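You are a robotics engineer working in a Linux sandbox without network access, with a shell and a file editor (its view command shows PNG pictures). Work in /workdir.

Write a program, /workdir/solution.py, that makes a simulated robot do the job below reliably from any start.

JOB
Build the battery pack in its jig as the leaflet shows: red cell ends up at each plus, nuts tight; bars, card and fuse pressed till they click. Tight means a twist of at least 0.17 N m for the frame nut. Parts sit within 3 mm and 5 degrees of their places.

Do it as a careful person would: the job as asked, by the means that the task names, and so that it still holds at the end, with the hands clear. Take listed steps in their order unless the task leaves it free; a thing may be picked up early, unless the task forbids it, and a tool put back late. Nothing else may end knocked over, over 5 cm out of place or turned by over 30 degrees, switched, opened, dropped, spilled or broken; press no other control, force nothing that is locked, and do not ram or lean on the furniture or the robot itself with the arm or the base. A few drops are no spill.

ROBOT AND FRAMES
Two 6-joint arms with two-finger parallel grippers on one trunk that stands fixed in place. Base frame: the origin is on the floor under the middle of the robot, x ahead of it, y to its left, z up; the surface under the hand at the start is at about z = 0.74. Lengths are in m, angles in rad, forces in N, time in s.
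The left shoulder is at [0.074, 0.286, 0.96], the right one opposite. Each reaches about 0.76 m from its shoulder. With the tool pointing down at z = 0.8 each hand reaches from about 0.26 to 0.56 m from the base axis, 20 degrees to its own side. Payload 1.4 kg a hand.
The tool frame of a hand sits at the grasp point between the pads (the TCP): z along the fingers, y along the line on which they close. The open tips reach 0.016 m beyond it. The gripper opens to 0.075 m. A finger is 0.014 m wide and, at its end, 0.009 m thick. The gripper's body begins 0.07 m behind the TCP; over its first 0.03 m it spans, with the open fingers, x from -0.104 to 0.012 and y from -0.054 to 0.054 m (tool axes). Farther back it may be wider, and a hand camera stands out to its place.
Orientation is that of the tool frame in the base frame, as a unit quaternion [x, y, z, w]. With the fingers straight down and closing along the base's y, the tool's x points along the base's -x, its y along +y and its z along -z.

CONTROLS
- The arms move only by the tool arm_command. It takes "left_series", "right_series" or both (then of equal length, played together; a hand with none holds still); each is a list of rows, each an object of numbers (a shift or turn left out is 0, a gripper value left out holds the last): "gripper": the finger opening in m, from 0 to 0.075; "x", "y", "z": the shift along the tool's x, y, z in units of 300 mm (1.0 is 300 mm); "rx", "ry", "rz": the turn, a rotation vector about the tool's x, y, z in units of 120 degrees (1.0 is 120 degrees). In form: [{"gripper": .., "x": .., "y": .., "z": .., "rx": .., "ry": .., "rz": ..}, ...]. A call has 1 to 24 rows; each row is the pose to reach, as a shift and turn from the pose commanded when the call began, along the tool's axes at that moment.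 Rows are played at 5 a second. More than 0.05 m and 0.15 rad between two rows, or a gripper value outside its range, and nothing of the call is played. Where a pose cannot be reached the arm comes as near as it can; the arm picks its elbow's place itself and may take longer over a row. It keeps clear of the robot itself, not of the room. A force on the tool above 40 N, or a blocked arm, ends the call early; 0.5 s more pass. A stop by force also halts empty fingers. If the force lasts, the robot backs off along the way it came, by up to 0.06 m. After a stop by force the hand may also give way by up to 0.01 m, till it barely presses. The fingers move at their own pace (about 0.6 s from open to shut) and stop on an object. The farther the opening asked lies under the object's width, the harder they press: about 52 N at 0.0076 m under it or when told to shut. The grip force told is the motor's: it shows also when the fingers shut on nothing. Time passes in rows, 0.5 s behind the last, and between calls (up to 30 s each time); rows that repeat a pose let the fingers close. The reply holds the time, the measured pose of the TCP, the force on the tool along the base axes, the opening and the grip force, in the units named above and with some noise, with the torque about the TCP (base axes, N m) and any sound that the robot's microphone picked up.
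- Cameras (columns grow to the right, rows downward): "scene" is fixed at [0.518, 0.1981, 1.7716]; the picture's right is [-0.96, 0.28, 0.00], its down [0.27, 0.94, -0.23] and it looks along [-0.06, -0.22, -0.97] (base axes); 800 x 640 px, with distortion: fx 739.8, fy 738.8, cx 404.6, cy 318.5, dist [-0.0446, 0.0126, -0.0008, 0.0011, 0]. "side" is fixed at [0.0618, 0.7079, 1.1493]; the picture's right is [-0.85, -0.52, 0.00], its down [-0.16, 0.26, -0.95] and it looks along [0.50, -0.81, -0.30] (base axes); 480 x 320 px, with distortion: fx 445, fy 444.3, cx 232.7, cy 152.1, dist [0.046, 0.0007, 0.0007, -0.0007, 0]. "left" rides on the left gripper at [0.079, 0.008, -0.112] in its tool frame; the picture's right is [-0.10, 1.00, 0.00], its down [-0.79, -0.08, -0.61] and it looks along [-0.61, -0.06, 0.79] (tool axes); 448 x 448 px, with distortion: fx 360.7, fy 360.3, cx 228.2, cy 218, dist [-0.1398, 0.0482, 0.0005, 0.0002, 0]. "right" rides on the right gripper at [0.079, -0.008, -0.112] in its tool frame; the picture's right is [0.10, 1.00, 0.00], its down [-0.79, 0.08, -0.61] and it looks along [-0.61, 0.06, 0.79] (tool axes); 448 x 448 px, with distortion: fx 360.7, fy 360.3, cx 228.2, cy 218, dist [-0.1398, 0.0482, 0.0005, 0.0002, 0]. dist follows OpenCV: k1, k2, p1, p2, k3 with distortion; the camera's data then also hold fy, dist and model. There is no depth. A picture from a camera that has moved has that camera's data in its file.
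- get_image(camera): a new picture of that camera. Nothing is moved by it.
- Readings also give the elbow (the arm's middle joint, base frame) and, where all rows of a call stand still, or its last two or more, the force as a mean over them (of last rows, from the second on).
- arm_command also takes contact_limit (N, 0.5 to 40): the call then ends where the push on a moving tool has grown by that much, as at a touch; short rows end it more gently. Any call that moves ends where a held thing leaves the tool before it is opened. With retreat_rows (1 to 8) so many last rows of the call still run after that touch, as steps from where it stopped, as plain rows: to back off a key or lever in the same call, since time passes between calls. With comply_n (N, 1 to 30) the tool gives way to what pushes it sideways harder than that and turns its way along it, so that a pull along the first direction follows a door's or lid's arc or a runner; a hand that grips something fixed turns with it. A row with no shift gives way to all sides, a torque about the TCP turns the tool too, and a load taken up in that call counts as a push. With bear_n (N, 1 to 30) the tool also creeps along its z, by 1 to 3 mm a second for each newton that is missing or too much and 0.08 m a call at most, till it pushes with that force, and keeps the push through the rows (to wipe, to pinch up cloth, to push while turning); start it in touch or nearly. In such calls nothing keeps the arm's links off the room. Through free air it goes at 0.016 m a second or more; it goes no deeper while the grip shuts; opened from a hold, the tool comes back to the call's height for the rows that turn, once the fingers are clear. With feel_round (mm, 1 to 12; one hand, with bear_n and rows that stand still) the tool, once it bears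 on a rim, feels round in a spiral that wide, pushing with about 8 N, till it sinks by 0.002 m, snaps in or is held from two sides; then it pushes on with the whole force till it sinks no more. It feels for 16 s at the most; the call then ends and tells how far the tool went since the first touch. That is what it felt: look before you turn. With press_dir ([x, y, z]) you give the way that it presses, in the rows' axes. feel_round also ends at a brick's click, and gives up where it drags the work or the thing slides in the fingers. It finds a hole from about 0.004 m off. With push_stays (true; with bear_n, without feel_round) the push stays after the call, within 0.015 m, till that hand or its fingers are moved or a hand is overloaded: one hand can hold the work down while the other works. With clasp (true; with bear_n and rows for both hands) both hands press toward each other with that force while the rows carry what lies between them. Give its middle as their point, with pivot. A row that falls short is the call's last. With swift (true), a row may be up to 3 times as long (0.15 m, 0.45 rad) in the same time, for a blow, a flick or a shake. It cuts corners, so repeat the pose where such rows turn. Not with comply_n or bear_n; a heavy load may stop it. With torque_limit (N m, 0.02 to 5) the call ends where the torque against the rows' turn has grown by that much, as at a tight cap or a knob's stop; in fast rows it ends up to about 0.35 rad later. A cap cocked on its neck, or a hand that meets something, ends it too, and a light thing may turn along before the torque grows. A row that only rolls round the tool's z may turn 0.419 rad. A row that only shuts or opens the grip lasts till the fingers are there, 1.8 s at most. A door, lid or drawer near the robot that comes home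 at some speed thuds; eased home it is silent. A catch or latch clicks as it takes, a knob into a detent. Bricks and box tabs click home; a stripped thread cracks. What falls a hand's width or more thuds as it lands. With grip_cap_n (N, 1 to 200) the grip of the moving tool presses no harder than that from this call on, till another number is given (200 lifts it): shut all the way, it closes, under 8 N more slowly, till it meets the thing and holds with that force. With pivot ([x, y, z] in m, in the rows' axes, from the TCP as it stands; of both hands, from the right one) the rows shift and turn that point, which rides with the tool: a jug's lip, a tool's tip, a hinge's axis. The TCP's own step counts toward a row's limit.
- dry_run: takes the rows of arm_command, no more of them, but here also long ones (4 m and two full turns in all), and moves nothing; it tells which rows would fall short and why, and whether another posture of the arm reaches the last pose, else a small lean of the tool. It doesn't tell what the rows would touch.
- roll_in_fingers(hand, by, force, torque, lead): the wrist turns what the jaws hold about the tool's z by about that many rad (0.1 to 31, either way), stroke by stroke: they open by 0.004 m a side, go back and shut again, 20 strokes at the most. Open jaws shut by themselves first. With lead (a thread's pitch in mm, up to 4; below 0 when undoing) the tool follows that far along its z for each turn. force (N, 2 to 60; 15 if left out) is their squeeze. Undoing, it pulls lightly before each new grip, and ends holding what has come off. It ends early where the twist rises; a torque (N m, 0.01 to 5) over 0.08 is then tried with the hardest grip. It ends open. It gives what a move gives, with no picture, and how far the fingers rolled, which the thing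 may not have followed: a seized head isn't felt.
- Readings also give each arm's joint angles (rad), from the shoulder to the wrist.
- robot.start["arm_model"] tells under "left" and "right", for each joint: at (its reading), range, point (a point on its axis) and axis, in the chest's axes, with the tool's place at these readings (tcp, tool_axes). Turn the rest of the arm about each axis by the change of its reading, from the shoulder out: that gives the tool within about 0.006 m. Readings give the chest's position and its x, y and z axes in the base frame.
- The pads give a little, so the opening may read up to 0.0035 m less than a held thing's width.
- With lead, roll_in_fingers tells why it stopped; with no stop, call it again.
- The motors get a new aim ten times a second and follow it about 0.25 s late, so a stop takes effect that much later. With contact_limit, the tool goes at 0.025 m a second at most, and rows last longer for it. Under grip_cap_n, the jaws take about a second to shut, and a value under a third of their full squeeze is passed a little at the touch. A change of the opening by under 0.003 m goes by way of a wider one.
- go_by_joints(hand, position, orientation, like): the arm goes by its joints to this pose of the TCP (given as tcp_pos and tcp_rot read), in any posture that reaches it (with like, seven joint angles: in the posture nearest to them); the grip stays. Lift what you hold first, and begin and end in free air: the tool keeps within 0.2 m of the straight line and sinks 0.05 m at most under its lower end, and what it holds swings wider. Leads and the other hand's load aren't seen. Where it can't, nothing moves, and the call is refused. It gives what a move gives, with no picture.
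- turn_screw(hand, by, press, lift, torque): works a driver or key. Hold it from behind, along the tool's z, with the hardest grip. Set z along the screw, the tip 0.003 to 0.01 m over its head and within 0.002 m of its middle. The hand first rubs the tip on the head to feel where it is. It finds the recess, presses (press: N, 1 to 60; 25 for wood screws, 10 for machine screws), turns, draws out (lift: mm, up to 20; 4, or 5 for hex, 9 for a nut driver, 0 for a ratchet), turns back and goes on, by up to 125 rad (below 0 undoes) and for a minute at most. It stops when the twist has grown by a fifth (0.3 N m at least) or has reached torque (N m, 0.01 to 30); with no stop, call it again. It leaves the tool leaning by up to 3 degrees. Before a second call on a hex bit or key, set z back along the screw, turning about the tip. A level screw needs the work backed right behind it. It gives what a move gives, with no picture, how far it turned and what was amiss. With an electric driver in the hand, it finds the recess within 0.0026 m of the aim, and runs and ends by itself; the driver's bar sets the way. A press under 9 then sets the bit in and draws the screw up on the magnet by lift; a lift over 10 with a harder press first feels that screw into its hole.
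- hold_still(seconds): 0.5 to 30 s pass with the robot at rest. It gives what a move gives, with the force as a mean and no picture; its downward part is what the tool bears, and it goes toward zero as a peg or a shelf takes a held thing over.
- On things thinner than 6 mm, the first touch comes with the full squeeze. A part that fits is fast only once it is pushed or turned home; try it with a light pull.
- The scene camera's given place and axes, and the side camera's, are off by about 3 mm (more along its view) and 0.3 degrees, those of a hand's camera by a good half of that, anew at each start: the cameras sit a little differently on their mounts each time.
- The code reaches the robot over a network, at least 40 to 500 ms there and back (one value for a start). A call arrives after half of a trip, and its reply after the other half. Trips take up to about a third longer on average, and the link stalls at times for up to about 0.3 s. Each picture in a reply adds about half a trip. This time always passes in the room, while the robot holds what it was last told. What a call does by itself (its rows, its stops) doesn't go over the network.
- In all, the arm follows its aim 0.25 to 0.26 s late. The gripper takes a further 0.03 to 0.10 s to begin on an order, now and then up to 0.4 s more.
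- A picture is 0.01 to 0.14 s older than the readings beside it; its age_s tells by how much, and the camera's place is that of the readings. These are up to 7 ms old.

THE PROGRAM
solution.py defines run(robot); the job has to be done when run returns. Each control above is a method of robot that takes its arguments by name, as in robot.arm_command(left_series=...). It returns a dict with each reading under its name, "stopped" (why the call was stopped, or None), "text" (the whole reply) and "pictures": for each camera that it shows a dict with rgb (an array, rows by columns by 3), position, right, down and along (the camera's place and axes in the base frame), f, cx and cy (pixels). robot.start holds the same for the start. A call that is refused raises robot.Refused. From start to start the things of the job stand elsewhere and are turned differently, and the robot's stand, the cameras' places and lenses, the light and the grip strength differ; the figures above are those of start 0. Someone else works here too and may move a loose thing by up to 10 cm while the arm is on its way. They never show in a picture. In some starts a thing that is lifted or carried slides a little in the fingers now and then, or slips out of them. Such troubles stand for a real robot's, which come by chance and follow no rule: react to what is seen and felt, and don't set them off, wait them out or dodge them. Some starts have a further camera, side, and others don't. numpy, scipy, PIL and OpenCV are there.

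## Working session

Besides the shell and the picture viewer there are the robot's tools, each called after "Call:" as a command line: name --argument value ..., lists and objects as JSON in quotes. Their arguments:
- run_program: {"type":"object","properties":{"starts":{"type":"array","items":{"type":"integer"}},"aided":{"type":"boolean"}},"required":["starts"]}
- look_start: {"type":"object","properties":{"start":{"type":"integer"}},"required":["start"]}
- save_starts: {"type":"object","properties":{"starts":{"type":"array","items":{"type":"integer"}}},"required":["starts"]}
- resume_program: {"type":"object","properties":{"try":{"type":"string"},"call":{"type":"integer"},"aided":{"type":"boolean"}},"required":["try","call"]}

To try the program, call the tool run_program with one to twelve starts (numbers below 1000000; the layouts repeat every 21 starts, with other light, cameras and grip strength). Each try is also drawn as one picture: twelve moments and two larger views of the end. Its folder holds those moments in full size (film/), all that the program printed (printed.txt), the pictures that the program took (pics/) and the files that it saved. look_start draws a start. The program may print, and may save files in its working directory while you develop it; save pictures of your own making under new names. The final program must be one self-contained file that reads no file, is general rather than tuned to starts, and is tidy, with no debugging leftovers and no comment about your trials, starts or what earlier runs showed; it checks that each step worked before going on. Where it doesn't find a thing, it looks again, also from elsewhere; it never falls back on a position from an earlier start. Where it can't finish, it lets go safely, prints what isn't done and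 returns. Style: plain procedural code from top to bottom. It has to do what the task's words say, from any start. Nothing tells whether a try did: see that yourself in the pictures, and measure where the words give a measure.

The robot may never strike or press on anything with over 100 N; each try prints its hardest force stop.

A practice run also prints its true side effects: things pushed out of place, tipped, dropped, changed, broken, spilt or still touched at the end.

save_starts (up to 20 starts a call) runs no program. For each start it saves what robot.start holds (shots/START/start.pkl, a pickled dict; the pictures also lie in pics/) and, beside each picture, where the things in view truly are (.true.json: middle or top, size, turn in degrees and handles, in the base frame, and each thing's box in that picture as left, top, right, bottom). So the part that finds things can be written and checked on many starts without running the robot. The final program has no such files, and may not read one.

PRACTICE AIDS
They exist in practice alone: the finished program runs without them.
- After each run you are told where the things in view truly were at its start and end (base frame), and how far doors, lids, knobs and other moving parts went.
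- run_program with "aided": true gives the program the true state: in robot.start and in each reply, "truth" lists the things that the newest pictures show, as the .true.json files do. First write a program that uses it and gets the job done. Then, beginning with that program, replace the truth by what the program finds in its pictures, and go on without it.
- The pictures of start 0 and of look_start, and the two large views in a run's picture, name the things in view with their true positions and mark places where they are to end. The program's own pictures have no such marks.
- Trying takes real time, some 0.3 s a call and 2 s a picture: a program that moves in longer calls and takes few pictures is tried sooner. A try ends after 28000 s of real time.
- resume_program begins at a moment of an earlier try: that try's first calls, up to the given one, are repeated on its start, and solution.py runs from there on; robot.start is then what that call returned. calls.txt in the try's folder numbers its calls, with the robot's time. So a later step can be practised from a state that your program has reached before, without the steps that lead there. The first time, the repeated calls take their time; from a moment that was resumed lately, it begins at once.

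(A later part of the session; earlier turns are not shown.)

```bash
cd /workdir && cat src/e_find.py && cat ed.py build.py dev/cfg.py dev/run1.py
```

```text
# ---------------------------------------------------------------- following the parts

def verdict(result):
    """True if a fit shows its part, False if the part is clearly not there, None if it cannot tell."""
    if result is None:
        return None
    if result.support > 0.4 and result.colour > 0.25 and result.quality > 0.8:
        return True
    return False if result.share > 0.4 and (result.quality < 0.6 or result.support < 0.35) else None


def picture_floor(shot, thing):
    """What one picture cannot tell about a part, however many edges agree: its distance most of all,
    and its tilt where it is flat and seen face on."""
    ray = apply(np.linalg.inv(where(thing)), where(shot.camera)[:3, 3]) - thing.shape.middle
    pixel, along = length(ray) / shot.focus[0], ray / length(ray)
    root = np.zeros((6, 10))
    root[:, :6] = np.diag(pixel * np.repeat([0.2, 0.3 / thing.shape.radius], 3))
    root[:3, 6] = ray * 0.3 * pixel / thing.shape.radius
    root[3:, 7:] = (np.eye(3) - np.outer(along, along)) * 1.5 * pixel / np.ptp(np.vstack(thing.shape.corners) @ along)
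    root = adjoint(pose(thing.shape.middle)) @ root
    return root @ root.T


def fit_part(shot, thing):
    """Fits one part, if enough of it is in sight; of a long one, a small share is enough."""
    slope, floor = relative_slope(thing, shot.camera), picture_floor(shot, thing)
    result = fit(shot, placed([thing]), placed(known(thing)), slope @ world.spread @ slope.T + floor)
    if result is None or result.share < min(0.15, 9 / thing.shape.radius):
        return None
    result.slope, result.floor = slope, floor
    return result


def track(shot, thing):
    """Fits one part and, if it is seen, takes the fit in."""
    result = thing.result = fit_part(shot, thing)
    if verdict(result):
        correct(result.slope, result.motion, result.floor, result.weight)
    return verdict(result)


def calibrate_camera(shot, arm):
    """Finds where a hand's camera sits from the outline of the fingers."""
    edges = np.array([np.r_[start + part * (end - start), (end - start) * 1.5 / length(end - start)]
                      for side in BOTH for line in [(FINGER_OUTLINE + (0, arm.gap / 2, 0)) * (1, side, 1)]
                      for start, end in zip(line, line[1:]) for part in evenly(0, 1, 1.5 / length(end - start))])
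    slope, floor = relative_slope(arm, arm.camera), np.diag([0.2, 0.2, 0.4, 0.002, 0.002, 0.002]) ** 2
    view, prior = np.linalg.inv(arm.camera.local), slope @ world.spread @ slope.T + floor
    motion = rough_search(shot, view, Record(edges=edges, probes=np.zeros((0, 3)), colours=np.zeros(0)), prior)
    motion, weight, support = fine_search(shot, view, edges, prior, motion)
    if support > 0.5:
        correct(slope, motion, floor, weight)
        shot.mask = robot_mask(shot)


def align(shot):
    """Finds roughly where the camera is, if that is in doubt, from all that stands on the table."""
    things = [thing for thing in known() if thing.parent.kind != "arm"]
    if not things:
        return
    slope, floor = relative_slope(things[0], shot.camera), np.diag(np.repeat([1.5, 0.006], 3) ** 2)
    prior = slope @ world.spread @ slope.T
    result = fit(shot, placed(things), [], prior + floor) if np.trace(prior[:3, :3]) > 4 ** 2 else None
    if result is not None and result.support > 0.35:
        correct(slope, result.motion, floor, result.weight)


# ---------------------------------------------------------------- the table from above

CELL = 2
MAP_X, MAP_Y = np.arange(100, 950, CELL), np.arange(-650, 650, CELL)


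def map_index(points):
    """The row and column of the table's maps at these points."""
    return (points[..., :2] - np.float32((MAP_X[0], MAP_Y[0]))) / CELL


def table_level():
    return world.table.local[2, 3]


def plan_view(shot, height):
    """For each cell of the maps, the pixel that shows it if it lies so high above the table."""
    points = lattice(MAP_X, MAP_Y, [table_level() + height]).reshape(len(MAP_X), len(MAP_Y), 3)
    local = apply(np.linalg.inv(where(shot.camera)), points)
    return np.where((length(local[..., :2]) < 1.1 * local[..., 2])[..., None], project(shot, local), -9)


def silhouettes(shot, things, margin):
    mask = np.zeros_like(shot.mask)
    view = np.linalg.inv(where(shot.camera))
    for shape, place in placed(things):
        for corners in shape.corners:
            local = apply(view @ place, corners)
            if (length(local[:, :2]) < 1.2 * local[:, 2]).any():
                fill(mask, project(shot, local))
    return cv2.dilate(mask, np.ones((2 * margin + 1,) * 2, np.uint8))


def survey_table(shot):
    """Maps the table top, and the heights of what stands on it and is not a part of the job."""
    pixels = plan_view(shot, 0)
    in_view = sample(shot.mask, pixels, 1) == 0
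    bare = in_view & (length(blur(sample(shot.tint, pixels), 1) - tint_of(TABLE_RGB)) < 0.075)
    square = np.ones((3, 3), np.uint8)
    bare = cv2.morphologyEx(np.uint8(bare), cv2.MORPH_OPEN, square)
    if world.top is None:
        _, labels, sizes, _ = cv2.connectedComponentsWithStats(bare)
        world.top = np.zeros_like(bare)
        for label in np.flatnonzero(sizes[1:, 4] > 0.1 * sizes[1:, 4].max()) + 1:
            world.top[labels == label] = 1
        fill(world.top, np.argwhere(world.top)[:, ::-1])
    behind = np.cumsum(cv2.erode(world.top, square, iterations=10), 0) > 0
    strange = behind & in_view & (bare == 0) & (sample(silhouettes(shot, known(), 3), pixels) == 0)
    _, labels, sizes, _ = cv2.connectedComponentsWithStats(cv2.morphologyEx(np.uint8(strange), cv2.MORPH_OPEN, square))
    large = np.uint8((labels > 0) & (sizes[labels, 4] * CELL ** 2 > 15000))
    large = cv2.morphologyEx(large, cv2.MORPH_OPEN, square, iterations=10)
    shadow = cv2.morphologyEx(np.maximum.accumulate(large, 0), cv2.MORPH_CLOSE, np.ones((1, 31), np.uint8))
    ramp = LEAFLET_SLOPE * CELL * np.cumsum(shadow, 0)
    heights = np.maximum(ramp, np.where((labels > 0) & (shadow == 0), STRANGER_HEIGHT, 0))
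    world.strangers = np.float32(np.where(in_view, heights, np.maximum(ramp, world.strangers)))
    world.leaflets = cv2.morphologyEx(large, cv2.MORPH_OPEN, square, iterations=15) | (ramp > 80)


LEAFLET_SLOPE = 1.9
STRANGER_HEIGHT = 70


def height_map(things):
    """How high these parts reach above the table, cell by cell."""
    heights = np.zeros((len(MAP_X), len(MAP_Y)), np.float32)
    blocks = [apply(place, corners) for shape, place in placed(things) for corners in shape.corners]
    for block in sorted(blocks, key=lambda corners: corners[:, 2].max()):
        fill(heights, map_index(block)[:, ::-1], float(block[:, 2].max() - table_level()))
    return heights


def map_cells(points):
    cells = np.int32(map_index(points) + 0.5)
    return np.clip(cells[..., 0], 0, len(MAP_X) - 1), np.clip(cells[..., 1], 0, len(MAP_Y) - 1)


# ---------------------------------------------------------------- finding a part anew

ON_END, ON_BACK, ON_FACE, ON_HEAD = (0, 0, 0), (0, 90, 0), (0, -90, 0), (180, 0, 0)
FIXED, THIN_PARTS = ("jig", "cell rack", "card rack"), ("card", "fuse")
# The ways in which each kind may lie, the usual one first.
RESTS = {kind: [ON_END] for kind in SOLIDS} | {"fuse": [ON_BACK], "card": [ON_BACK, ON_FACE]}
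RESTS |= {kind: [ON_END, ON_BACK] for kind in SOLIDS if kind.endswith("cell")}
RESTS |= {kind: [ON_END, ON_BACK, ON_HEAD, (0, 40, 0)] for kind in SOLIDS if kind.endswith("bar")}
RESTS["nut"] = [ON_END, ON_BACK, ON_HEAD, (0, 50, 0)]
RESTS["frame"] = [ON_END, ON_BACK, ON_FACE]


def is_ground(thing):
    """Tells if other parts may have come to lie on this one."""
    return thing.kind in FIXED or thing.parent.kind == "jig"


def resting(shape, turn):
    """The pose of a part that is turned so (in degrees), with its middle over the origin and lying on z = 0."""
    place = pose(turn=np.array(turn) * DEG)
    low = min(apply(place, corners)[:, 2].min() for corners in shape.corners)
    return pose((*-apply(place, shape.middle)[:2], -low)) @ place


def stencil(shape, rest):
    """A part from straight above: its level, its edges and colours at about that level, and a ring round it."""
    eye = np.array([0.0, 0.0, 1e5])
    edges = facing_edges(shape, rest, eye)
    edges = edges[~is_hidden(eye, edges[:, :3], [(shape, rest)]) & (length(edges[:, 3:5]) > 0.1)]
    level = np.median(edges[:, 2])
    probes = apply(rest, shape.probes[:, :3])
    upward = (shape.probes[:, 3:] @ rest[2, :3] > 0.4) & (np.abs(probes[:, 2] - level) < 9)
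    upward &= ~is_hidden(eye, probes, [(shape, rest)])
    hull = cv2.convexHull(np.float32(apply(rest, np.vstack(shape.corners))[:, :2]))
    around = lattice(*[np.arange(low - 7, high + 7, 2.0) for low, high in zip(hull.min(0)[0], hull.max(0)[0])])
    ring = around[[2.5 < -cv2.pointPolygonTest(hull, tuple(point), True) < 7 for point in around]]
    return level, edges[np.abs(edges[:, 2] - level) < 4], probes[upward, :2], shape.colours[upward], ring


def stencil_score(image, points, weights):
    """The weighted sum of the image at these points round each cell."""
    cells = np.int32(np.round(points / CELL))
    half = np.abs(cells).max(0)
    kernel = np.zeros(2 * half + 1, np.float32)
    np.add.at(kernel, tuple((cells + half).T), weights)
    return cv2.filter2D(image, -1, kernel, borderType=cv2.BORDER_CONSTANT)


def likely_places(shot, thing, rest, count):
    """The poses in which a part that rests so is most like what the picture shows."""
    level, edges, probes, colours, ring = stencil(thing.shape, rest)
    pixels = plan_view(shot, level)
    # A part that went astray may lie on top of any other.
    taken = silhouettes(shot, [other for other in known(thing) if other.kind == thing.kind
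                               or not thing.not_at and (not is_ground(other) or thing.kind in FIXED)], 0)
    free = sample(shot.mask | taken, pixels, 1) == 0
    allowed = free & (cv2.dilate(world.top, np.ones((9, 9), np.uint8)) > 0) & (world.leaflets == 0) & (MAP_X < 720)[:, None]
    if not allowed.any():
        return []
    window = tuple(slice(max(0, k.min() - 20), k.max() + 20) for k in np.nonzero(allowed))
    pixels, free, allowed = pixels[window], free[window], allowed[window]
    field = [blur(layer * free, 0.8) for layer in cv2.split(edge_field(sample(shot.rgb, pixels)))]
    maps = {colour: sample(colour_map(shot, colour), pixels) * free for colour in set(colours)}
    main = np.bincount(colours, minlength=1).argmax()
    span = np.pi / 2 if thing.kind in FIXED else np.pi
    yaws = [0] if is_round(thing.kind) and abs(rest[2, 2]) > 0.9 else evenly(-span, span, max(6 / thing.shape.radius, 6 * DEG))
    best, best_yaw = np.full(free.shape, -1, np.float32), np.zeros(free.shape)
    for yaw in yaws:
        turn = pose(turn=(0, 0, yaw))[:2, :2].T
        size, angle = length(edges[:, 3:5]), 2 * (np.arctan2(edges[:, 4], edges[:, 3]) + yaw)
        score = sum(stencil_score(layer, edges[:, :2] @ turn, wave * size / size.sum())
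                    for layer, wave in zip(field, (np.cos(angle), -np.sin(angle))))
        for colour, image in maps.items():
            points = probes[colours == colour]
            weights = np.full(len(points), (0.25 + 0.25 * (colour == main) * len(maps)) / len(points) / len(maps))
            if colour == main:
                points, weights = np.vstack([points, ring]), np.r_[weights, np.full(len(ring), -0.3 / len(ring))]
            score += stencil_score(image, points @ turn, weights)
        best_yaw[score > best] = yaw
        best = np.maximum(best, score)
    best[~allowed] = -1
    places = []
    for _ in range(count):
        row, column = np.unravel_index(best.argmax(), best.shape)
        at = (MAP_X[window[0]][row], MAP_Y[window[1]][column], table_level())
        places.append((pose(at, (0, 0, best_yaw[row, column])) @ rest, level))
        cv2.circle(best, (int(column), int(row)), 6, -1, -1)
    return places


def homes_of(thing):
    """The places in the racks where such a part may stand, each with a head start for how likely it is."""
    if thing.kind.endswith("cell"):
        return [("cell rack", pose((x, y, 4)), 0.1) for x, y in RACK_HOLES]
    if thing.kind == "card":
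        return [("card rack", pose((-25.5, 0, 2.8), (0, 0, yaw)) @ pose(turn=(0, 0.04, 0)), head_start)
                for yaw, head_start in ((0, 0.3), (np.pi, 0))]
    return [("card rack", pose((x, 0, 5.9)), 0.1) for x in (29.3, -25) if thing.kind == "fuse"]


def first(kind):
    return next(thing for thing in world.things if thing.kind == kind)


def on_ground(shape, place, ground, eye):
    """Lifts and tips a pose on the table till the part lies on whatever is under it, and looks the same to the eye."""
    middle = apply(place, shape.middle)
    points = apply(place, shape.edges[:, :3])
    points -= 2 * np.sign(points - middle) * (1, 1, 0)
    sunk = ground[map_cells(points)] + table_level() - points[:, 2]
    lift, *slope = linprog((1, 0, 0), -np.c_[np.ones(len(points)), (points - middle)[:, :2]], -sunk,
                           bounds=[(0, None), (-0.7, 0.7), (-0.7, 0.7)]).x
    ray = (eye - middle) / (eye - middle)[2]
    return pose(middle + lift * ray, (slope[1], -slope[0], 0)) @ pose(-middle) @ place if lift > 1.5 else None


def guesses(shot, thing, turns):
    """Where a part may be, as (parent, pose on it, doubt, head start)."""
    if thing.found:
        yield thing.parent, thing.local, [1, 1, 0.5, 0.01, 0.01, 0.03], 0.02
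    if thing.found and thing.kind == "nut" and thing.parent is world.table and shot.camera is not world.scene:
        # A nut has much the same outline however it lies.
        under = apply(thing.local, thing.shape.middle) * (1, 1, 0)
        for turn in RESTS["nut"]:
            for yaw in np.arange(0, 360, 30 if turn[1] else 360) * DEG:
                yield world.table, pose(under, (0, 0, yaw)) @ resting(thing.shape, turn), [3, 3, 0.5, 0.02, 0.02, 0.25], -0.05
    for kind, local, head_start in homes_of(thing):
        rack = first(kind)
        if rack.found and all(length(offset(where(rack) @ local, where(other))[:3]) > 8 for other in known(thing, rack)):
            yield rack, local, [0.8, 0.8, 0.3, 0.02, 0.03, 0.02], head_start
    for seat in world.seats:
        if seat.part is thing:
            yield first(seat.base), raised(seat.local, 2), [1, 1, 2, 0.02, 0.02, 0.02], 0
            for height in (4, 9) if thing.kind in THIN_PARTS else ():
                yield first(seat.base), raised(seat.local, height), [2, 2, 2.5, 0.15, 0.1, 0.02], -0.05
            if thing.kind == "fuse":
                # It may have toppled against the cells, or flat onto the holder.
                mouth = raised(seat.local, seat.depth)
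                yield first(seat.base), mouth @ pose(turn=(0, 0.68, 0)), [1.5, 1.5, 1, 0.05, 0.08, 0.02], 0
                for aside, turn in product((-8, 2), (ON_BACK, ON_FACE)):
                    yield first(seat.base), mouth @ pose((aside, 0, 0)) @ resting(thing.shape, turn), [3, 4, 0.5, 0.02, 0.05, 0.15], 0
    eye, onto_table = where(shot.camera)[:3, 3], np.linalg.inv(where(world.table))
    ground = height_map([other for other in known(thing) if thing.not_at or is_ground(other)])
    for turn in turns:
        for place, level in likely_places(shot, thing, resting(thing.shape, turn), 8 if thing.not_at else 6):
            remote = 0.15 * (first("jig").found and abs(place[1, 3] - where(first("jig"))[1, 3]) > 420)
            height, ray = float(ground[map_cells(apply(place, thing.shape.middle))]), eye - place[:3, 3] - (0, 0, level)
            local = onto_table @ pose(ray * height / ray[2]) @ place
            # From afar, an empty pocket is much like the end of a cell.
            if height > 0 and turn == ON_END and thing.kind.endswith("cell") and shot.camera is world.scene:
                continue
            yield world.table, local, [2, 2, 0.05, 0.001, 0.001, 0.1], -0.1 * (height > 0) - remote
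            if thing.not_at:
                propped = on_ground(thing.shape, place, ground, eye)
                if propped is not None:
                    yield world.table, onto_table @ propped, [2, 2, 2, 0.06, 0.06, 0.1], -0.07 - remote
                if shot.camera is not world.scene:
                    yield world.table, raised(local, 4), [4, 4, 4, 0.12, 0.12, 0.1], -0.2 - remote


def is_possible(shot, thing):
    """A part cannot reach into another one. From afar, it is not taken to be where a near look
    missed it, and from near not where it was missed again and again."""
    points = apply(where(thing), (thing.shape.probes[:, :3] + thing.shape.middle) / 2)
    if sum(length(points.mean(0) - spot) < 12 for spot in thing.not_at) > (0 if shot.camera is world.scene else 2):
        return False
    return all(is_inside(solid, apply(np.linalg.inv(where(other)), points), 0).mean() < 0.15
               for other in known(thing, thing.parent) for solid in other.shape.solids)


def contrast(shot, thing):
    """How much a part's patch of the picture differs from what is round it."""
    inner, near, far = (silhouettes(shot, [thing], margin) > shot.mask for margin in (0, 2, 6))
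    if not inner.any() or not (far > near).any():
        return 0
    own, around = (np.median(shot.rgb[patch], 0) for patch in (inner, far > near))
    return length(own - around) / length(np.maximum(own, around))


def search(shot, thing, turns, least):
    """Looks for a part all over a picture, in each of these ways of resting. If in vain, it stays as it was."""
    before, spread, results = (thing.parent, thing.local), world.spread.copy(), []
    for parent, local, doubt, head_start in guesses(shot, thing, turns):
        settle(thing, parent, local, doubt)
        result = fit_part(shot, thing)
        if verdict(result) and result.share > 0.25:
            own = result.slope @ world.spread @ result.slope.T
            thing.local = moved(thing.local, own @ np.linalg.solve(own + result.floor, result.motion))
            if is_possible(shot, thing):
                # Bare wood has much the same tint as the fuse, and the bare table as the card.
                faint = 2 * max(0, 0.25 - contrast(shot, thing)) if thing.kind in THIN_PARTS else 0
                results.append((result.quality + head_start - faint, parent, local, doubt, result))
    world.last = sorted(results, key=lambda entry: -entry[0])
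    quality, parent, local, doubt = max(results, key=lambda entry: entry[0], default=[0] * 4)[:4]
    if quality > least:
        settle(thing, parent, max(local @ symmetries(thing.kind), key=lambda equal: np.vdot(equal[:3, :3], before[1][:3, :3])), doubt)
        thing.found = thing.seen = bool(track(shot, thing))
    else:
        (thing.parent, thing.local), world.spread = before, spread
def sub(f,a,b,n=1):
    f='/workdir/src/'+f+'.py' if '/' not in f else f
    s=open(f).read(); assert a in s,(f,a); open(f,'w').write(s.replace(a,b,n))
def cut(f,a,b,new):
    f='/workdir/src/'+f+'.py' if '/' not in f else f
    s=open(f).read(); i=s.index(a); j=s.index(b,i+1) if b else len(s); open(f,'w').write(s[:i]+new+s[j:])
import sys,glob,os
parts=['a_geom','col']+sorted(os.path.basename(p)[:-3] for p in glob.glob('/workdir/src/[b-y]_*.py'))
text=''.join(open(f'/workdir/src/{p}.py').read() for p in parts if os.path.exists(f'/workdir/src/{p}.py'))
for extra in sys.argv[1:]: text+='\n\n'+open(extra).read()
open('/workdir/solution.py','w').write(text.rstrip()+'\n')
print(len(text.splitlines()),'lines')
CAP=3600; DROPS={}; PROBES=[]
_sink=sink_in
def sink_in(arm,spot):
    i=[s.done for s in world.seats].index(False)
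    if i in D.drops:
        D.drops.remove(i); j=route(arm,hand_over(arm,spot,60)); n=np.random.default_rng(D.n).integers(3,len(j)*7//10); sweep(arm,j[:n+9])
        t=arm.held; print('DROP',t.kind,fmt(where(t)[:3,3])); set_fingers(arm,t.width+8); set_fingers(arm,0); check_hold(arm)
    _sink(arm,spot)
_run=run
def run(robot):
    robot=Spy(robot); D.cap=CAP; D.drops=list(DROPS.get(int(os.getcwd().split('start')[-1]),[]))
    try: _run(robot); look_from_above()
    except SystemError: D.out.append('CAP')
    except Exception: traceback.print_exc(file=__import__('sys').stdout)
    say(', '.join(D.out),'| NOT DONE:',[s.kind for s in world.seats if not s.done],f'real {time.time()-D.t0:.0f}')
```

```bash
cd /workdir && cat src/f_plan.py
```

```text
# ---------------------------------------------------------------- grasps

PAD = 9
PADS = (0, 0, PAD)
HOVER = 40
SLACK = 3
THIN = 10
CHEST_FRONT, CHEST_TOP = 164, 872
BAR_GRIPS = [(0, 16, (0, -8, 8), (15, 12, 17.5)), (1, 40, (0, -3.5, 3.5), (15, 11, 5))]
CELL_GRIP = (0, 18, (0, -2, 2), (57, 50, 33, 12))
# For each kind: the axis that the fingers close along, the width there, and where the pads
# may lie along the other level axis and along z, the best first. Thin parts are held poorly by their faces.
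GRIPS = {
    "holder": [(0, 56.5, (0, -15, 15, -30, 30, -50, 50), (11, 14))],
    "frame": [(0, 30.5, (0, -20, 20, -45, 45, -70, 70, -100, 100), (9, 11.5))],
    "plus cell": [CELL_GRIP],
    "minus cell": [CELL_GRIP],
    "nut": [(0, 23, (0,), (11, 13, 4.5))],
    "blue bar": BAR_GRIPS,
    "yellow bar": [(0, 16, (0, -12, 12, -28, 28), (15, 12, 17.5))],
    "red bar": BAR_GRIPS,
    "card": [(1, 60, (0, -3, 3, -6, 6, -7, 7), (31, 35, 25)), (0, 6.5, (0,), (35.5, 38.5))],
    "fuse": [(1, 28.4, (0, -3, 3, -5.2, 5.2, -7.6, 7.6, -9.3, 9.3), (22, 26)), (0, 8.7, (0,), (26, 29))],
}


@cache
def symmetries(kind):
    """The turns about a part's z that leave it the same."""
    count = 24 if is_round(kind) else 2 if kind.endswith(("bar", "fuse")) else 1
    return np.array([pose(turn=(0, 0, 2 * np.pi * k / count)) for k in range(count)])


def hand_skin():
    """Points over a hand that grips nothing, and opens by SLACK a side: x, y, z, the way they
    move as it opens, and how much room they need (0 to 2)."""
    rows = []
    fingers = [(lattice(x, (-0.5 * side, (thick + SLACK) * side), z), side, piece // 2)
               for side in BOTH for piece, (x, thick, z) in enumerate(FINGER_BLOCKS)]
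    for block, side, need in fingers + [(block, 0, 2) for block in BODY]:
        sizes = [length(block[-1] - block[-1 - step]) for step in (4, 2, 1)]
        shares = lattice(*[np.linspace(0, 1, int(size / (6.5, 11, 18)[need]) + 2) for size in sizes])
        shares = shares[((shares == 0) | (shares == 1)).any(1)]
        points = np.where(lattice((0, 1), (0, 1), (0, 1)), shares[:, None], 1 - shares[:, None]).prod(2) @ block
        rows += [(*point, side, need) for point in points]
    return np.array(rows, np.float32)


SKIN = hand_skin()
PAD_FACE = lattice(evenly(-7, 7, 1), [0], evenly(2, TIP, 1))
# The corners of a hand that come nearest to the table.
OUTPOSTS = np.float32([(-7, 0, TIP), (7, 0, TIP), (-31, 0, 5), (-49, 0, -11), (-104, 0, -46.5), (88, 0, -104), (102, 0, -123)])


def hand_points(tools, widths):
    tools = np.float32(tools)
    opening = np.float32(widths)[:, None] / 2 * tools[:, :3, 1]
    return SKIN[:, :3] @ tools[:, :3, :3].transpose(0, 2, 1) + tools[:, None, :3, 3] + opening[:, None] * SKIN[:, 3, None]


@cache
def grips_of(kind):
    """All the poses of a hand on a part, with their widths and how poorly they hold."""
    rows = []
    for rank, (axis, width, alongs, heights) in enumerate(GRIPS[kind]):
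        for sign in BOTH if len(symmetries(kind)) == 1 else (1,):
            closing = sign * np.eye(3)[axis]
            upright = pose_of_axes([np.cross(closing, (0, 0, -1)), closing, (0, 0, -1)], 0)
            for angle, along, height in lattice(np.arange(0, 360, 5) * DEG, alongs, heights):
                pads = pose(along * np.eye(3)[1 - axis] + (0, 0, height), closing * angle) @ upright
                cost = (40 if width < THIN else 2 * rank) + 3 * abs(along) / max(max(alongs), 10) + abs(height - heights[0]) / 8
                rows.append((pads @ pose((0, 0, -PAD)), width, cost))
    tools, widths, costs = map(np.array, zip(*rows))
    solids = shape_of(kind).solids
    body = hand_points(tools, widths)[:, SKIN[:, 3] == 0].reshape(-1, 3)
    free = ~np.any([is_inside(solid, body, 8).reshape(len(tools), -1).any(1) for solid in solids], 0)
    touch = np.array([is_inside(solids[0], apply(tool, PAD_FACE), 0).mean() for tool in tools])
    free &= touch > [0.22 * touch[widths == width].max() for width in widths]
    return Record(tools=tools[free], widths=widths[free], costs=np.float32(costs[free]))


def room_around(*left_out):
    """Height maps of everything but these parts, each with a wider margin than the one before."""
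    things = [thing for thing in known(*left_out) if thing.parent.kind != "arm"]
    heights = np.maximum(height_map(things), world.strangers)
    heights[:world.top.any(1).argmax() - 4] -= 50
    return np.array([cv2.dilate(heights, cv2.getStructuringElement(cv2.MORPH_ELLIPSE, (2 * cells + 1,) * 2)) + above
                     for cells, above in ((0, 0.8), (1, 0.8), (2, 1.5), (4, 6), (8, 14))])


def crowding(tools, widths, room):
    """A cost for how near the hand comes to things at each pose; infinite where it would touch them."""
    costs, need = np.zeros(len(tools)), np.int32(SKIN[:, 4])
    for start in range(0, len(tools), 100):
        batch = slice(start, start + 100)
        points = hand_points(tools[batch], widths[batch])
        rows, columns = map_cells(points)
        cells = np.ravel_multi_index((need, rows, columns), room.shape)
        for level, cost in ((2, 0.7), (1, 4), (0, np.inf)):
            costs[batch][(room[level:].ravel()[cells] > points[..., 2] - float(table_level())).any(1)] = cost
    return costs


def body_room(reads):
    """How far ahead of the robot's base axis the hand stays, where it is lower than the chest's top."""
    corners = np.c_[np.vstack(BODY), np.ones(8 * len(BODY))].T
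    return (reads[..., 0, :] @ corners + 3 * np.maximum(reads[..., 2, :] @ corners - CHEST_TOP, 0)).min(-1)


def strain(arm, tools, caution=1.0):
    """A cost for how near its limits and the robot's chest the arm is at each pose; infinite beyond them."""
    joints = joints_to_reach(arm, tools)
    slack = np.minimum(joints - arm.limits[0], arm.limits[1] - joints).min(-1)
    elbow = arm.bends[2] + arm.signs[2] * (joints[..., 2] - arm.at[2])
    room = body_room(tool_at(arm, joints)) - CHEST_FRONT
    cost = 4 * np.exp(-slack / 0.15) + 3 * np.exp((0.42 - elbow) / 0.22) + np.maximum(20 - room, 0) / 3
    return np.where((slack > 0.07 * caution - 0.045) & (elbow > 0.17 + 0.25 * caution) & (room > 14 * caution - 4), cost, np.inf)


def effort(arm, tools, lift):
    """The strain at each pose and above it, with a cost for being like one at which a step went wrong."""
    costs = np.maximum(strain(arm, tools), strain(arm, raised(tools, lift)))
    for failed in arm.failures:
        near = length(tools[:, :2, 3] - failed[:2, 3]) < 25
        costs += 5 * (near & ((tools[:, :3, :3] * failed[:3, :3]).sum((1, 2)) > 2.97))
    return costs


# ---------------------------------------------------------------- planning a part's way

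# What it costs to take a part anew, and to go on from a stand in the rack.
REGRASP, STANDING = 7, 20
# How a thin part may lean as it goes into a slot, which leaves the hand more room.
LEANS = {"card": (0, -0.16, 0.16, -0.23, 0.23), "fuse": (0, -0.17, 0.17, -0.27, 0.27)}
# How far a hand is rolled and how far askew it comes, try by try, to fetch a part.
FETCHES = ((0, 0), (0.12, 0), (0, 0.3), (0.12, 0.3), (0, 0.6), (0.12, 0.6), (0.22, 0), (0.22, 0.6), (0.32, 0))
STROKE_STEP = 0.14


def station(thing, place, room, lift=HOVER):
    """A place of a part, with the cost of each way to hold it there (by arm, equal turn and grip)."""
    tools = (place @ symmetries(thing.kind))[:, None] @ thing.grips.tools
    pitch = np.arctan2(-tools[..., 2, 0], -tools[..., 2, 2])
    use = (np.abs(tools[..., 2, 1]) < 0.3) & (pitch > -42 * DEG) & (pitch < 72 * DEG)
    corners = OUTPOSTS @ tools[use][:, :3, :3].transpose(0, 2, 1) + tools[use][:, None, :3, 3]
    use[use] = (room[0][map_cells(corners)] < corners[..., 2] - table_level()).all(1)
    costs = np.full((len(world.arms), *use.shape), np.inf, np.float32)
    for row, arm in zip(costs, world.arms):
        row[use] = effort(arm, tools[use], lift)
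    return Record(place=place, costs=costs + np.float32((pitch / DEG - 10) / 30) ** 2, checked=False, toll=np.inf)


def station_at(thing, spot, room, toll=np.inf):
    """The station of a spot; a way may end there at this toll, and some more if the part has to lean."""
    stop = station(thing, raised(where(spot.base) @ spot.held, spot.short), room, spot.depth + 20 if spot.depth else HOVER)
    stop.spot, stop.toll = spot, toll + 3 * bool(spot.lean) + 150 * spot.lean ** 2
    if thing.kind == "fuse" and spot.depth:
        # A hand that slants backward gives way too much to push the fuse in.
        stop.costs += 16 * (((stop.place @ symmetries(thing.kind))[:, None] @ thing.grips.tools)[..., 2, 0] > 0.3)
    return stop


def check_room(thing, stop, room):
    """Adds to a station's costs how near the hand comes to other things. Fingers on the faces of a thin
    part need less room than the rough shape of the hand takes."""
    turns, grips = np.nonzero(np.isfinite(stop.costs).any(0))
    tools, widths = stop.place @ symmetries(thing.kind)[turns] @ thing.grips.tools[grips], thing.grips.widths[grips]
    stop.costs[:, turns, grips] += crowding(tools, widths - 12 * (widths < THIN), room)
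    stop.checked = True
    return stop


def is_as_usual(thing):
    """Tells if a part stands upright or lies in its usual way."""
    usual = resting(thing.shape, RESTS[thing.kind][0])[2, :3]
    return where(thing)[2, 2] > 0.8 or (where(thing) @ symmetries(thing.kind))[:, 2, :3].dot(usual).max() > 0.8


def free_spots(thing, turn, room):
    """The spots on the table where a part that is turned so may be put down for a new grasp."""
    spots = []
    taken = (room[3] > 7) | (cv2.erode(world.top, np.ones((15, 15), np.uint8)) == 0)
    rest = resting(thing.shape, turn)
    corners = apply(rest, np.vstack(thing.shape.corners))
    sole = lattice(*[evenly(low - 6, high + 6, 6) for low, high in zip(corners.min(0)[:2], corners.max(0)[:2])], [0])
    centres = lattice(np.arange(260, 620, 20), np.arange(-400, 401, 20), [table_level()])
    for yaw in np.arange(0, 2 * np.pi / (len(symmetries(thing.kind)) if rest[2, 2] > 0.9 else 1) - 0.01, 15 * DEG):
        spin = pose(turn=(0, 0, yaw))
        free = centres[~taken[map_cells(centres[:, None] + apply(spin, sole))].any(1)]
        while len(free):
            spots.append(spot_on(world.table, np.linalg.inv(where(world.table)) @ pose(free[0]) @ spin @ rest))
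            free = free[length(free - free[0]) > (50 if is_round(thing.kind) and rest[2, 2] > 0.9 else 70)]
    return spots


def stands_for(thing):
    """The spots in the card's slot of its rack, where a thin part stands upright for a new grasp."""
    if thing.kind not in THIN_PARTS:
        return []
    depth = {"card": 14.1, "fuse": 11.2}[thing.kind]
    return [spot_on(first("card rack"), pose((-25, 0, 16.9 - depth), (0, 0, yaw)), depth, depth - 2.2, lean)
            for yaw in (0, np.pi)[:3 - len(symmetries(thing.kind))] for lean in LEANS[thing.kind]]


def best_way(thing, start, stops):
    """The cheapest way from station to station: its cost and its legs as (to, arm, grip)."""
    costs, tolls = np.array([stop.costs.min(1) for stop in stops]), np.float32([stop.toll for stop in stops])
    onward, holding = tolls, []
    for _ in range(4 if np.isinf(tolls).any() else 1):
        table = costs + onward[:, None, None]
        holding.append((table.min(0) + thing.grips.costs, table.argmin(0)))
        onward = np.where(np.isinf(tolls), (costs + holding[-1][0]).min((1, 2)) + REGRASP, tolls)
    legs, total = [], (start.costs.min(1) + holding[-1][0]).min()
    while np.isinf(start.toll) and np.isfinite(total):
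        value, following = holding.pop()
        arm, grip = np.unravel_index((start.costs.min(1) + value).argmin(), value.shape)
        start = stops[following[arm, grip]]
        legs.append((start, arm, grip))
    return total, legs


def turned(spot, turn):
    return Record(**vars(spot) | {"local": spot.local @ turn, "held": spot.held @ turn})


def plan(thing, seat, by_table):
    """The first leg of a part's best way to its seat, or None."""
    thing.grips, room = grips_of(thing.kind), room_around(thing)
    start = check_room(thing, station(thing, where(thing), room), room)
    stops = [station_at(thing, spot_on(first(seat.base), seat.local, seat.depth, seat.rest, lean), room, 0)
             for lean in LEANS.get(thing.kind, [0])]
    if by_table:
        turns = RESTS[thing.kind][:1 if is_as_usual(thing) else 2]
        stops += [station_at(thing, spot, room) for turn in turns for spot in free_spots(thing, turn, room)]
        stops += [station_at(thing, spot, room, STANDING) for spot in stands_for(thing) if where(thing)[2, 2] < 0.8]
    cost, legs = best_way(thing, start, stops)
    while [check_room(thing, stop, room) for stop, _, _ in legs if not stop.checked]:
        cost, legs = best_way(thing, start, stops)
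    if not legs:
        return None
    stop, arm, grip = legs[0]
    begin, end = (symmetries(thing.kind)[there.costs[arm, :, grip].argmin()] for there in (start, stop))
    hold, width = begin @ thing.grips.tools[grip], thing.grips.widths[grip]
    return Record(cost=cost, thing=thing, arm=world.arms[arm], grip=hold, hold=hold, width=width, opening=width,
                  roll=0, skew=0, spot=turned(stop.spot, end @ begin.T))


def choose_leg(things, seat):
    """The best next move toward a seat of any of these parts; the wider searches are made only where needed."""
    legs = []
    for by_table, enough in ((False, 11), (True, np.inf)):
        legs += filter(None, (plan(thing, seat, by_table) for thing in things))
        if any(leg.cost < enough for leg in legs):
            return min(legs, key=lambda leg: leg.cost)
    return None


def skewed(tools, angle):
    """Poses of a hand, turned about the plumb line through its pads."""
    pads, spin = tools[:, :3, 3] + PAD * tools[:, :3, 2], pose(turn=(0, 0, angle))
    tools = spin @ tools
    tools[:, :3, 3] += pads - apply(spin, pads)
    return tools


def plan_fetch(thing, shift=(0, 0, 0), fetches=FETCHES):
    """Any grasp that lifts a part, or None. If the part is too far off for a square one, the hand is
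    rolled outward, or it comes askew and turns a small part as it shuts."""
    room, grips, place = room_around(thing), grips_of(thing.kind), pose(shift) @ where(thing)
    for roll, skew in fetches:
        rolled = [pose(PADS, (sign * roll, 0, 0)) @ pose((0, 0, -PAD)) for sign in BOTH]
        holds = np.array([equal @ grips.tools @ turn for equal in symmetries(thing.kind) for turn in rolled]).reshape(-1, 4, 4)
        tools = np.vstack([skewed(place @ holds, angle) for angle in {-skew, skew}])
        widths = np.resize(grips.widths, len(tools)) + 10 * roll
        openings = widths + 62 * skew
        costs = np.array([effort(arm, tools, HOVER) for arm in world.arms]) + np.resize(grips.costs, len(tools))
        costs[:, (tools[:, 2, 2] > -0.5) | (openings > 68) | (skew * thing.shape.radius > 30)] = np.inf
        usable = np.isfinite(costs).any(0)
        costs[:, usable] += crowding(tools[usable], openings[usable], room)
        arm, way = np.unravel_index(costs.argmin(), costs.shape)
        if np.isfinite(costs[arm, way]):
            return Record(thing=thing, arm=world.arms[arm], grip=np.linalg.inv(place) @ tools[way], hold=holds[way % len(holds)],
                          width=widths[way], opening=openings[way], roll=roll, skew=skew, spot=None)
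    return None


def spare_spot(arm):
    """Where a hand can put down what it holds: in one of its ways of resting, or else just as it is held."""
    thing, room = arm.held, room_around()
    as_held = [offset(np.eye(4), pointing_down((0, 0, 0), 0, pitch) @ thing.local)[3:] / DEG for pitch in (0, 0.4, 0.8)]
    for turns in RESTS[thing.kind], as_held:
        spots = stands_for(thing) + [spot for turn in turns for spot in free_spots(thing, turn, room)]
        spots = [turned(spot, equal) for spot in spots for equal in symmetries(thing.kind)]
        places = np.array([raised(where(spot.base) @ spot.held, spot.short) for spot in spots])
        tools = places @ np.linalg.inv(thing.local)
        costs = effort(arm, tools, HOVER) + length(tools[:, :3, 3] - where(arm)[:3, 3]) / 200 + 3 * (tools - places)[:, 2, 2]
        costs += np.maximum(MAP_X[world.top.any(1).argmax()] + 100 - places[:, 0, 3], 0) / 10
        for index in np.argsort(costs)[:min(np.isfinite(costs).sum(), 300)]:
            if np.isfinite(crowding(tools[[index]], [thing.width], room)[0]):
                return spots[index]
    raise Trouble(f"there is no room to put the {thing.kind} down")


def top_of(thing, place):
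    body = apply(place, thing.shape.corners[0])
    return np.r_[body[body[:, 2] > body[:, 2].max() - 3].mean(0)[:2], body[:, 2].max()]


def ways_onto(top, room, width=0):
    """Poses of a shut hand with its tips on a point, and their costs for each arm."""
    angles = lattice(np.arange(-180, 180, 10), np.arange(-20, 65, 10))
    tools = np.array([pointing_down(top, yaw, pitch) @ pose((-7 * np.sign(pitch), 0, -TIP)) for yaw, pitch in angles * DEG])
    near = crowding(raised(tools, 1), np.full(len(tools), width), room) + (angles[:, 1] / 15) ** 2
    return tools, np.array([near + effort(arm, tools, HOVER) for arm in world.arms])


def plan_press(thing, spot):
    """The arm that presses a part into a spot, and its pose on the part. A slanting hand would slide under
    the load. On a thin part the tips stand crosswise, and a little away from the cells."""
    thin, top = thing.kind in THIN_PARTS, top_of(thing, where(thing))
    end, across = (top_of(thing, pose_of(spot)), where(spot.base)[:3, 0]) if thin else (top, np.zeros(3))
    tools, costs = ways_onto(end - 2.5 * across, room_around(thing), -12 * thin)
    costs += 40 * length(np.cross(tools[:, :3, 1], across)) ** 2 + 150 * length(tools[:, :2, 2]) ** 2
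    arm, way = np.unravel_index(costs.argmin(), costs.shape)
    if np.isinf(costs[arm, way]):
        raise Trouble(f"the {thing.kind} cannot be pressed")
    return world.arms[arm], np.linalg.inv(where(thing)) @ pose(top - end) @ tools[way]


def round_nut(nut, yaws):
    """The poses of a hand that has a nut between its pads, at these yaws."""
    return np.array([pointing_down(where(nut)[:3, 3] + (0, 0, 11 + PAD), yaw) for yaw in yaws])


def plan_strokes(nut):
    """The arm that can turn a nut farthest in one stroke, and the yaws along that stroke."""
    yaws = np.arange(0, -10, -STROKE_STEP)
    tools = round_nut(nut, yaws)
    costs = np.array([strain(arm, tools) for arm in world.arms])
    for count in (23, 19, 15, 11, 7):
        worst = np.lib.stride_tricks.sliding_window_view(costs, count, 1).max(-1)
        arm, begin = np.unravel_index(worst.argmin(), worst.shape)
        if worst[arm, begin] < 2.5 + 25 / count:
            return world.arms[arm], yaws[begin:][:count]
    raise Trouble("the nut cannot be turned")


def shifts_to_grip(thing, room):
    """The straight shifts on the table that bring a part nearer to a place where it can be gripped, the best first.
    Those that run exactly along or across it are the surest."""
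    place, points = where(thing), thing.shape.edges[::4, :3]
    sole = apply(place, points - 3 * np.sign(points - thing.shape.middle))
    across = np.arange(-340, 341, 20)
    grid = lattice(np.arange(-160, 81, 20), across, [0])
    shifts = apply(pose(turn=(0, 0, np.angle(complex(*place[:2, 1]) ** 4) / 4)), grid)
    square = (grid[:, :2] == 0).any(1)
    ends = map_cells(sole + shifts[:, None])
    on_table = (cv2.erode(world.top, np.ones((21, 21), np.uint8))[ends] > 0).all(1)
    free = on_table & (room[2][ends] < 3).all(1)
    direct = on_table & [15 < length(shift) < 130 and room[0][map_cells(sole + np.linspace(0.15, 1, 20)[:, None, None] * shift)].max() < 3
                         for shift in shifts]
    costs = np.full(len(shifts), 1e3, np.float32)
    for k, shift in enumerate(shifts):
        grip = check_room(thing, station(thing, pose(shift) @ place, room), room).costs.min() if free[k] else np.inf
        if np.isinf(grip) and square[k] and direct[k] and plan_fetch(thing, shift, FETCHES[1:2]):
            grip = 10
        costs[k] = min(grip + max(sole[:, 0].mean() + shift[0] - 480, 0) / 15, 1e3)
    for _ in range(40):
        onward = cv2.erode(costs.reshape(-1, len(across)), cv2.getStructuringElement(cv2.MORPH_CROSS, (3, 3)))
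        costs[free] = np.minimum(costs, onward.ravel() + 2)[free]
    ways = np.flatnonzero(direct & (costs < costs[length(grid).argmin()]))
    costs += np.abs(length(shifts) - 60) / 60 + 4 * ~square
    return [shifts[k] for k in sorted(ways, key=costs.item) if costs[k] < costs[ways].min() + 6]


def shifts_to_topple(thing):
    """The shifts of its top that tip a long part from its side onto its underside, or from its head onto a side."""
    across, _, up = (where(thing)[:3, :3].T * (1, 1, 0))
    return [-15 * up * length(up)] if length(up) > 0.5 else [15 * across, -15 * across]


def ways_behind(thing, shift, room):
    """Poses of a shut hand that stands with its side square behind a low part, and their costs for each arm."""
    way, middle = shift / length(shift), apply(where(thing), thing.shape.middle)
    squarest = max(np.vstack([where(thing)[:3, :3].T, -where(thing)[:3, :3].T]) * (1, 1, 0), key=way.dot)
    askew, way = squarest @ way < 0.995 * length(squarest), squarest / length(squarest)
    back = middle + way * (((apply(where(thing), np.vstack(thing.shape.corners)) - middle) @ way).min() - 15)
    tools, near = [], []
    for side, pitch, aside in lattice(BOTH, np.arange(-20, 65, 10) * DEG, (0, -3, 3, -6, 6, -9, 9)):
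        above_tip = (middle[2] - table_level() - 3 - 7 * abs(np.sin(pitch))) / np.cos(pitch)
        tools.append(pointing_down(back + aside * np.cross(way, (0, 0, 1)), np.arctan2(way[1], way[0]) + side * np.pi / 2, pitch)
                     @ pose((0, 0, above_tip - TIP)))
        near.append((pitch / (25 * DEG)) ** 2 + abs(aside) / 2)
    tools = np.array(tools)
    near += crowding(tools, np.zeros(len(tools)), room) + (np.inf if askew else 0)
    return tools, np.array([near + effort(arm, tools, HOVER) for arm in world.arms])


def plan_drag(thing):
    """How a part is slid or tipped over: pushed from behind if there is room, else pressed from above. Or None."""
    room = room_around(thing)
    if height_map([thing]).max() > 45:
        return None
    onto = ways_onto(top_of(thing, where(thing)), room)
    toppled = where(thing)[2, 2] < 0.85 and thing.kind.endswith(("bar", "frame"))
    shifts = shifts_to_topple(thing) if toppled else shifts_to_grip(thing, room)[:12]
    for pressed, shift in product((True,) if toppled else (False, True), shifts):
        tools, costs = onto if pressed else ways_behind(thing, shift, room)
        usable = np.isfinite(costs).any(0)
        if usable.any():
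            tools = tools[usable]
            near = [crowding(pose(share * shift) @ tools, np.zeros(len(tools)), room) for share in np.linspace(0.1, 1, 7)]
            total = costs[:, usable] + np.max(near, 0) + [strain(arm, pose(shift) @ tools) for arm in world.arms]
            arm, way = np.unravel_index(total.argmin(), total.shape)
            if np.isfinite(total[arm, way]):
                return Record(arm=world.arms[arm], tool=np.linalg.inv(where(thing)) @ tools[way], pressed=pressed,
                              shift=shift * (1 + 8 / length(shift)))
    return None
```

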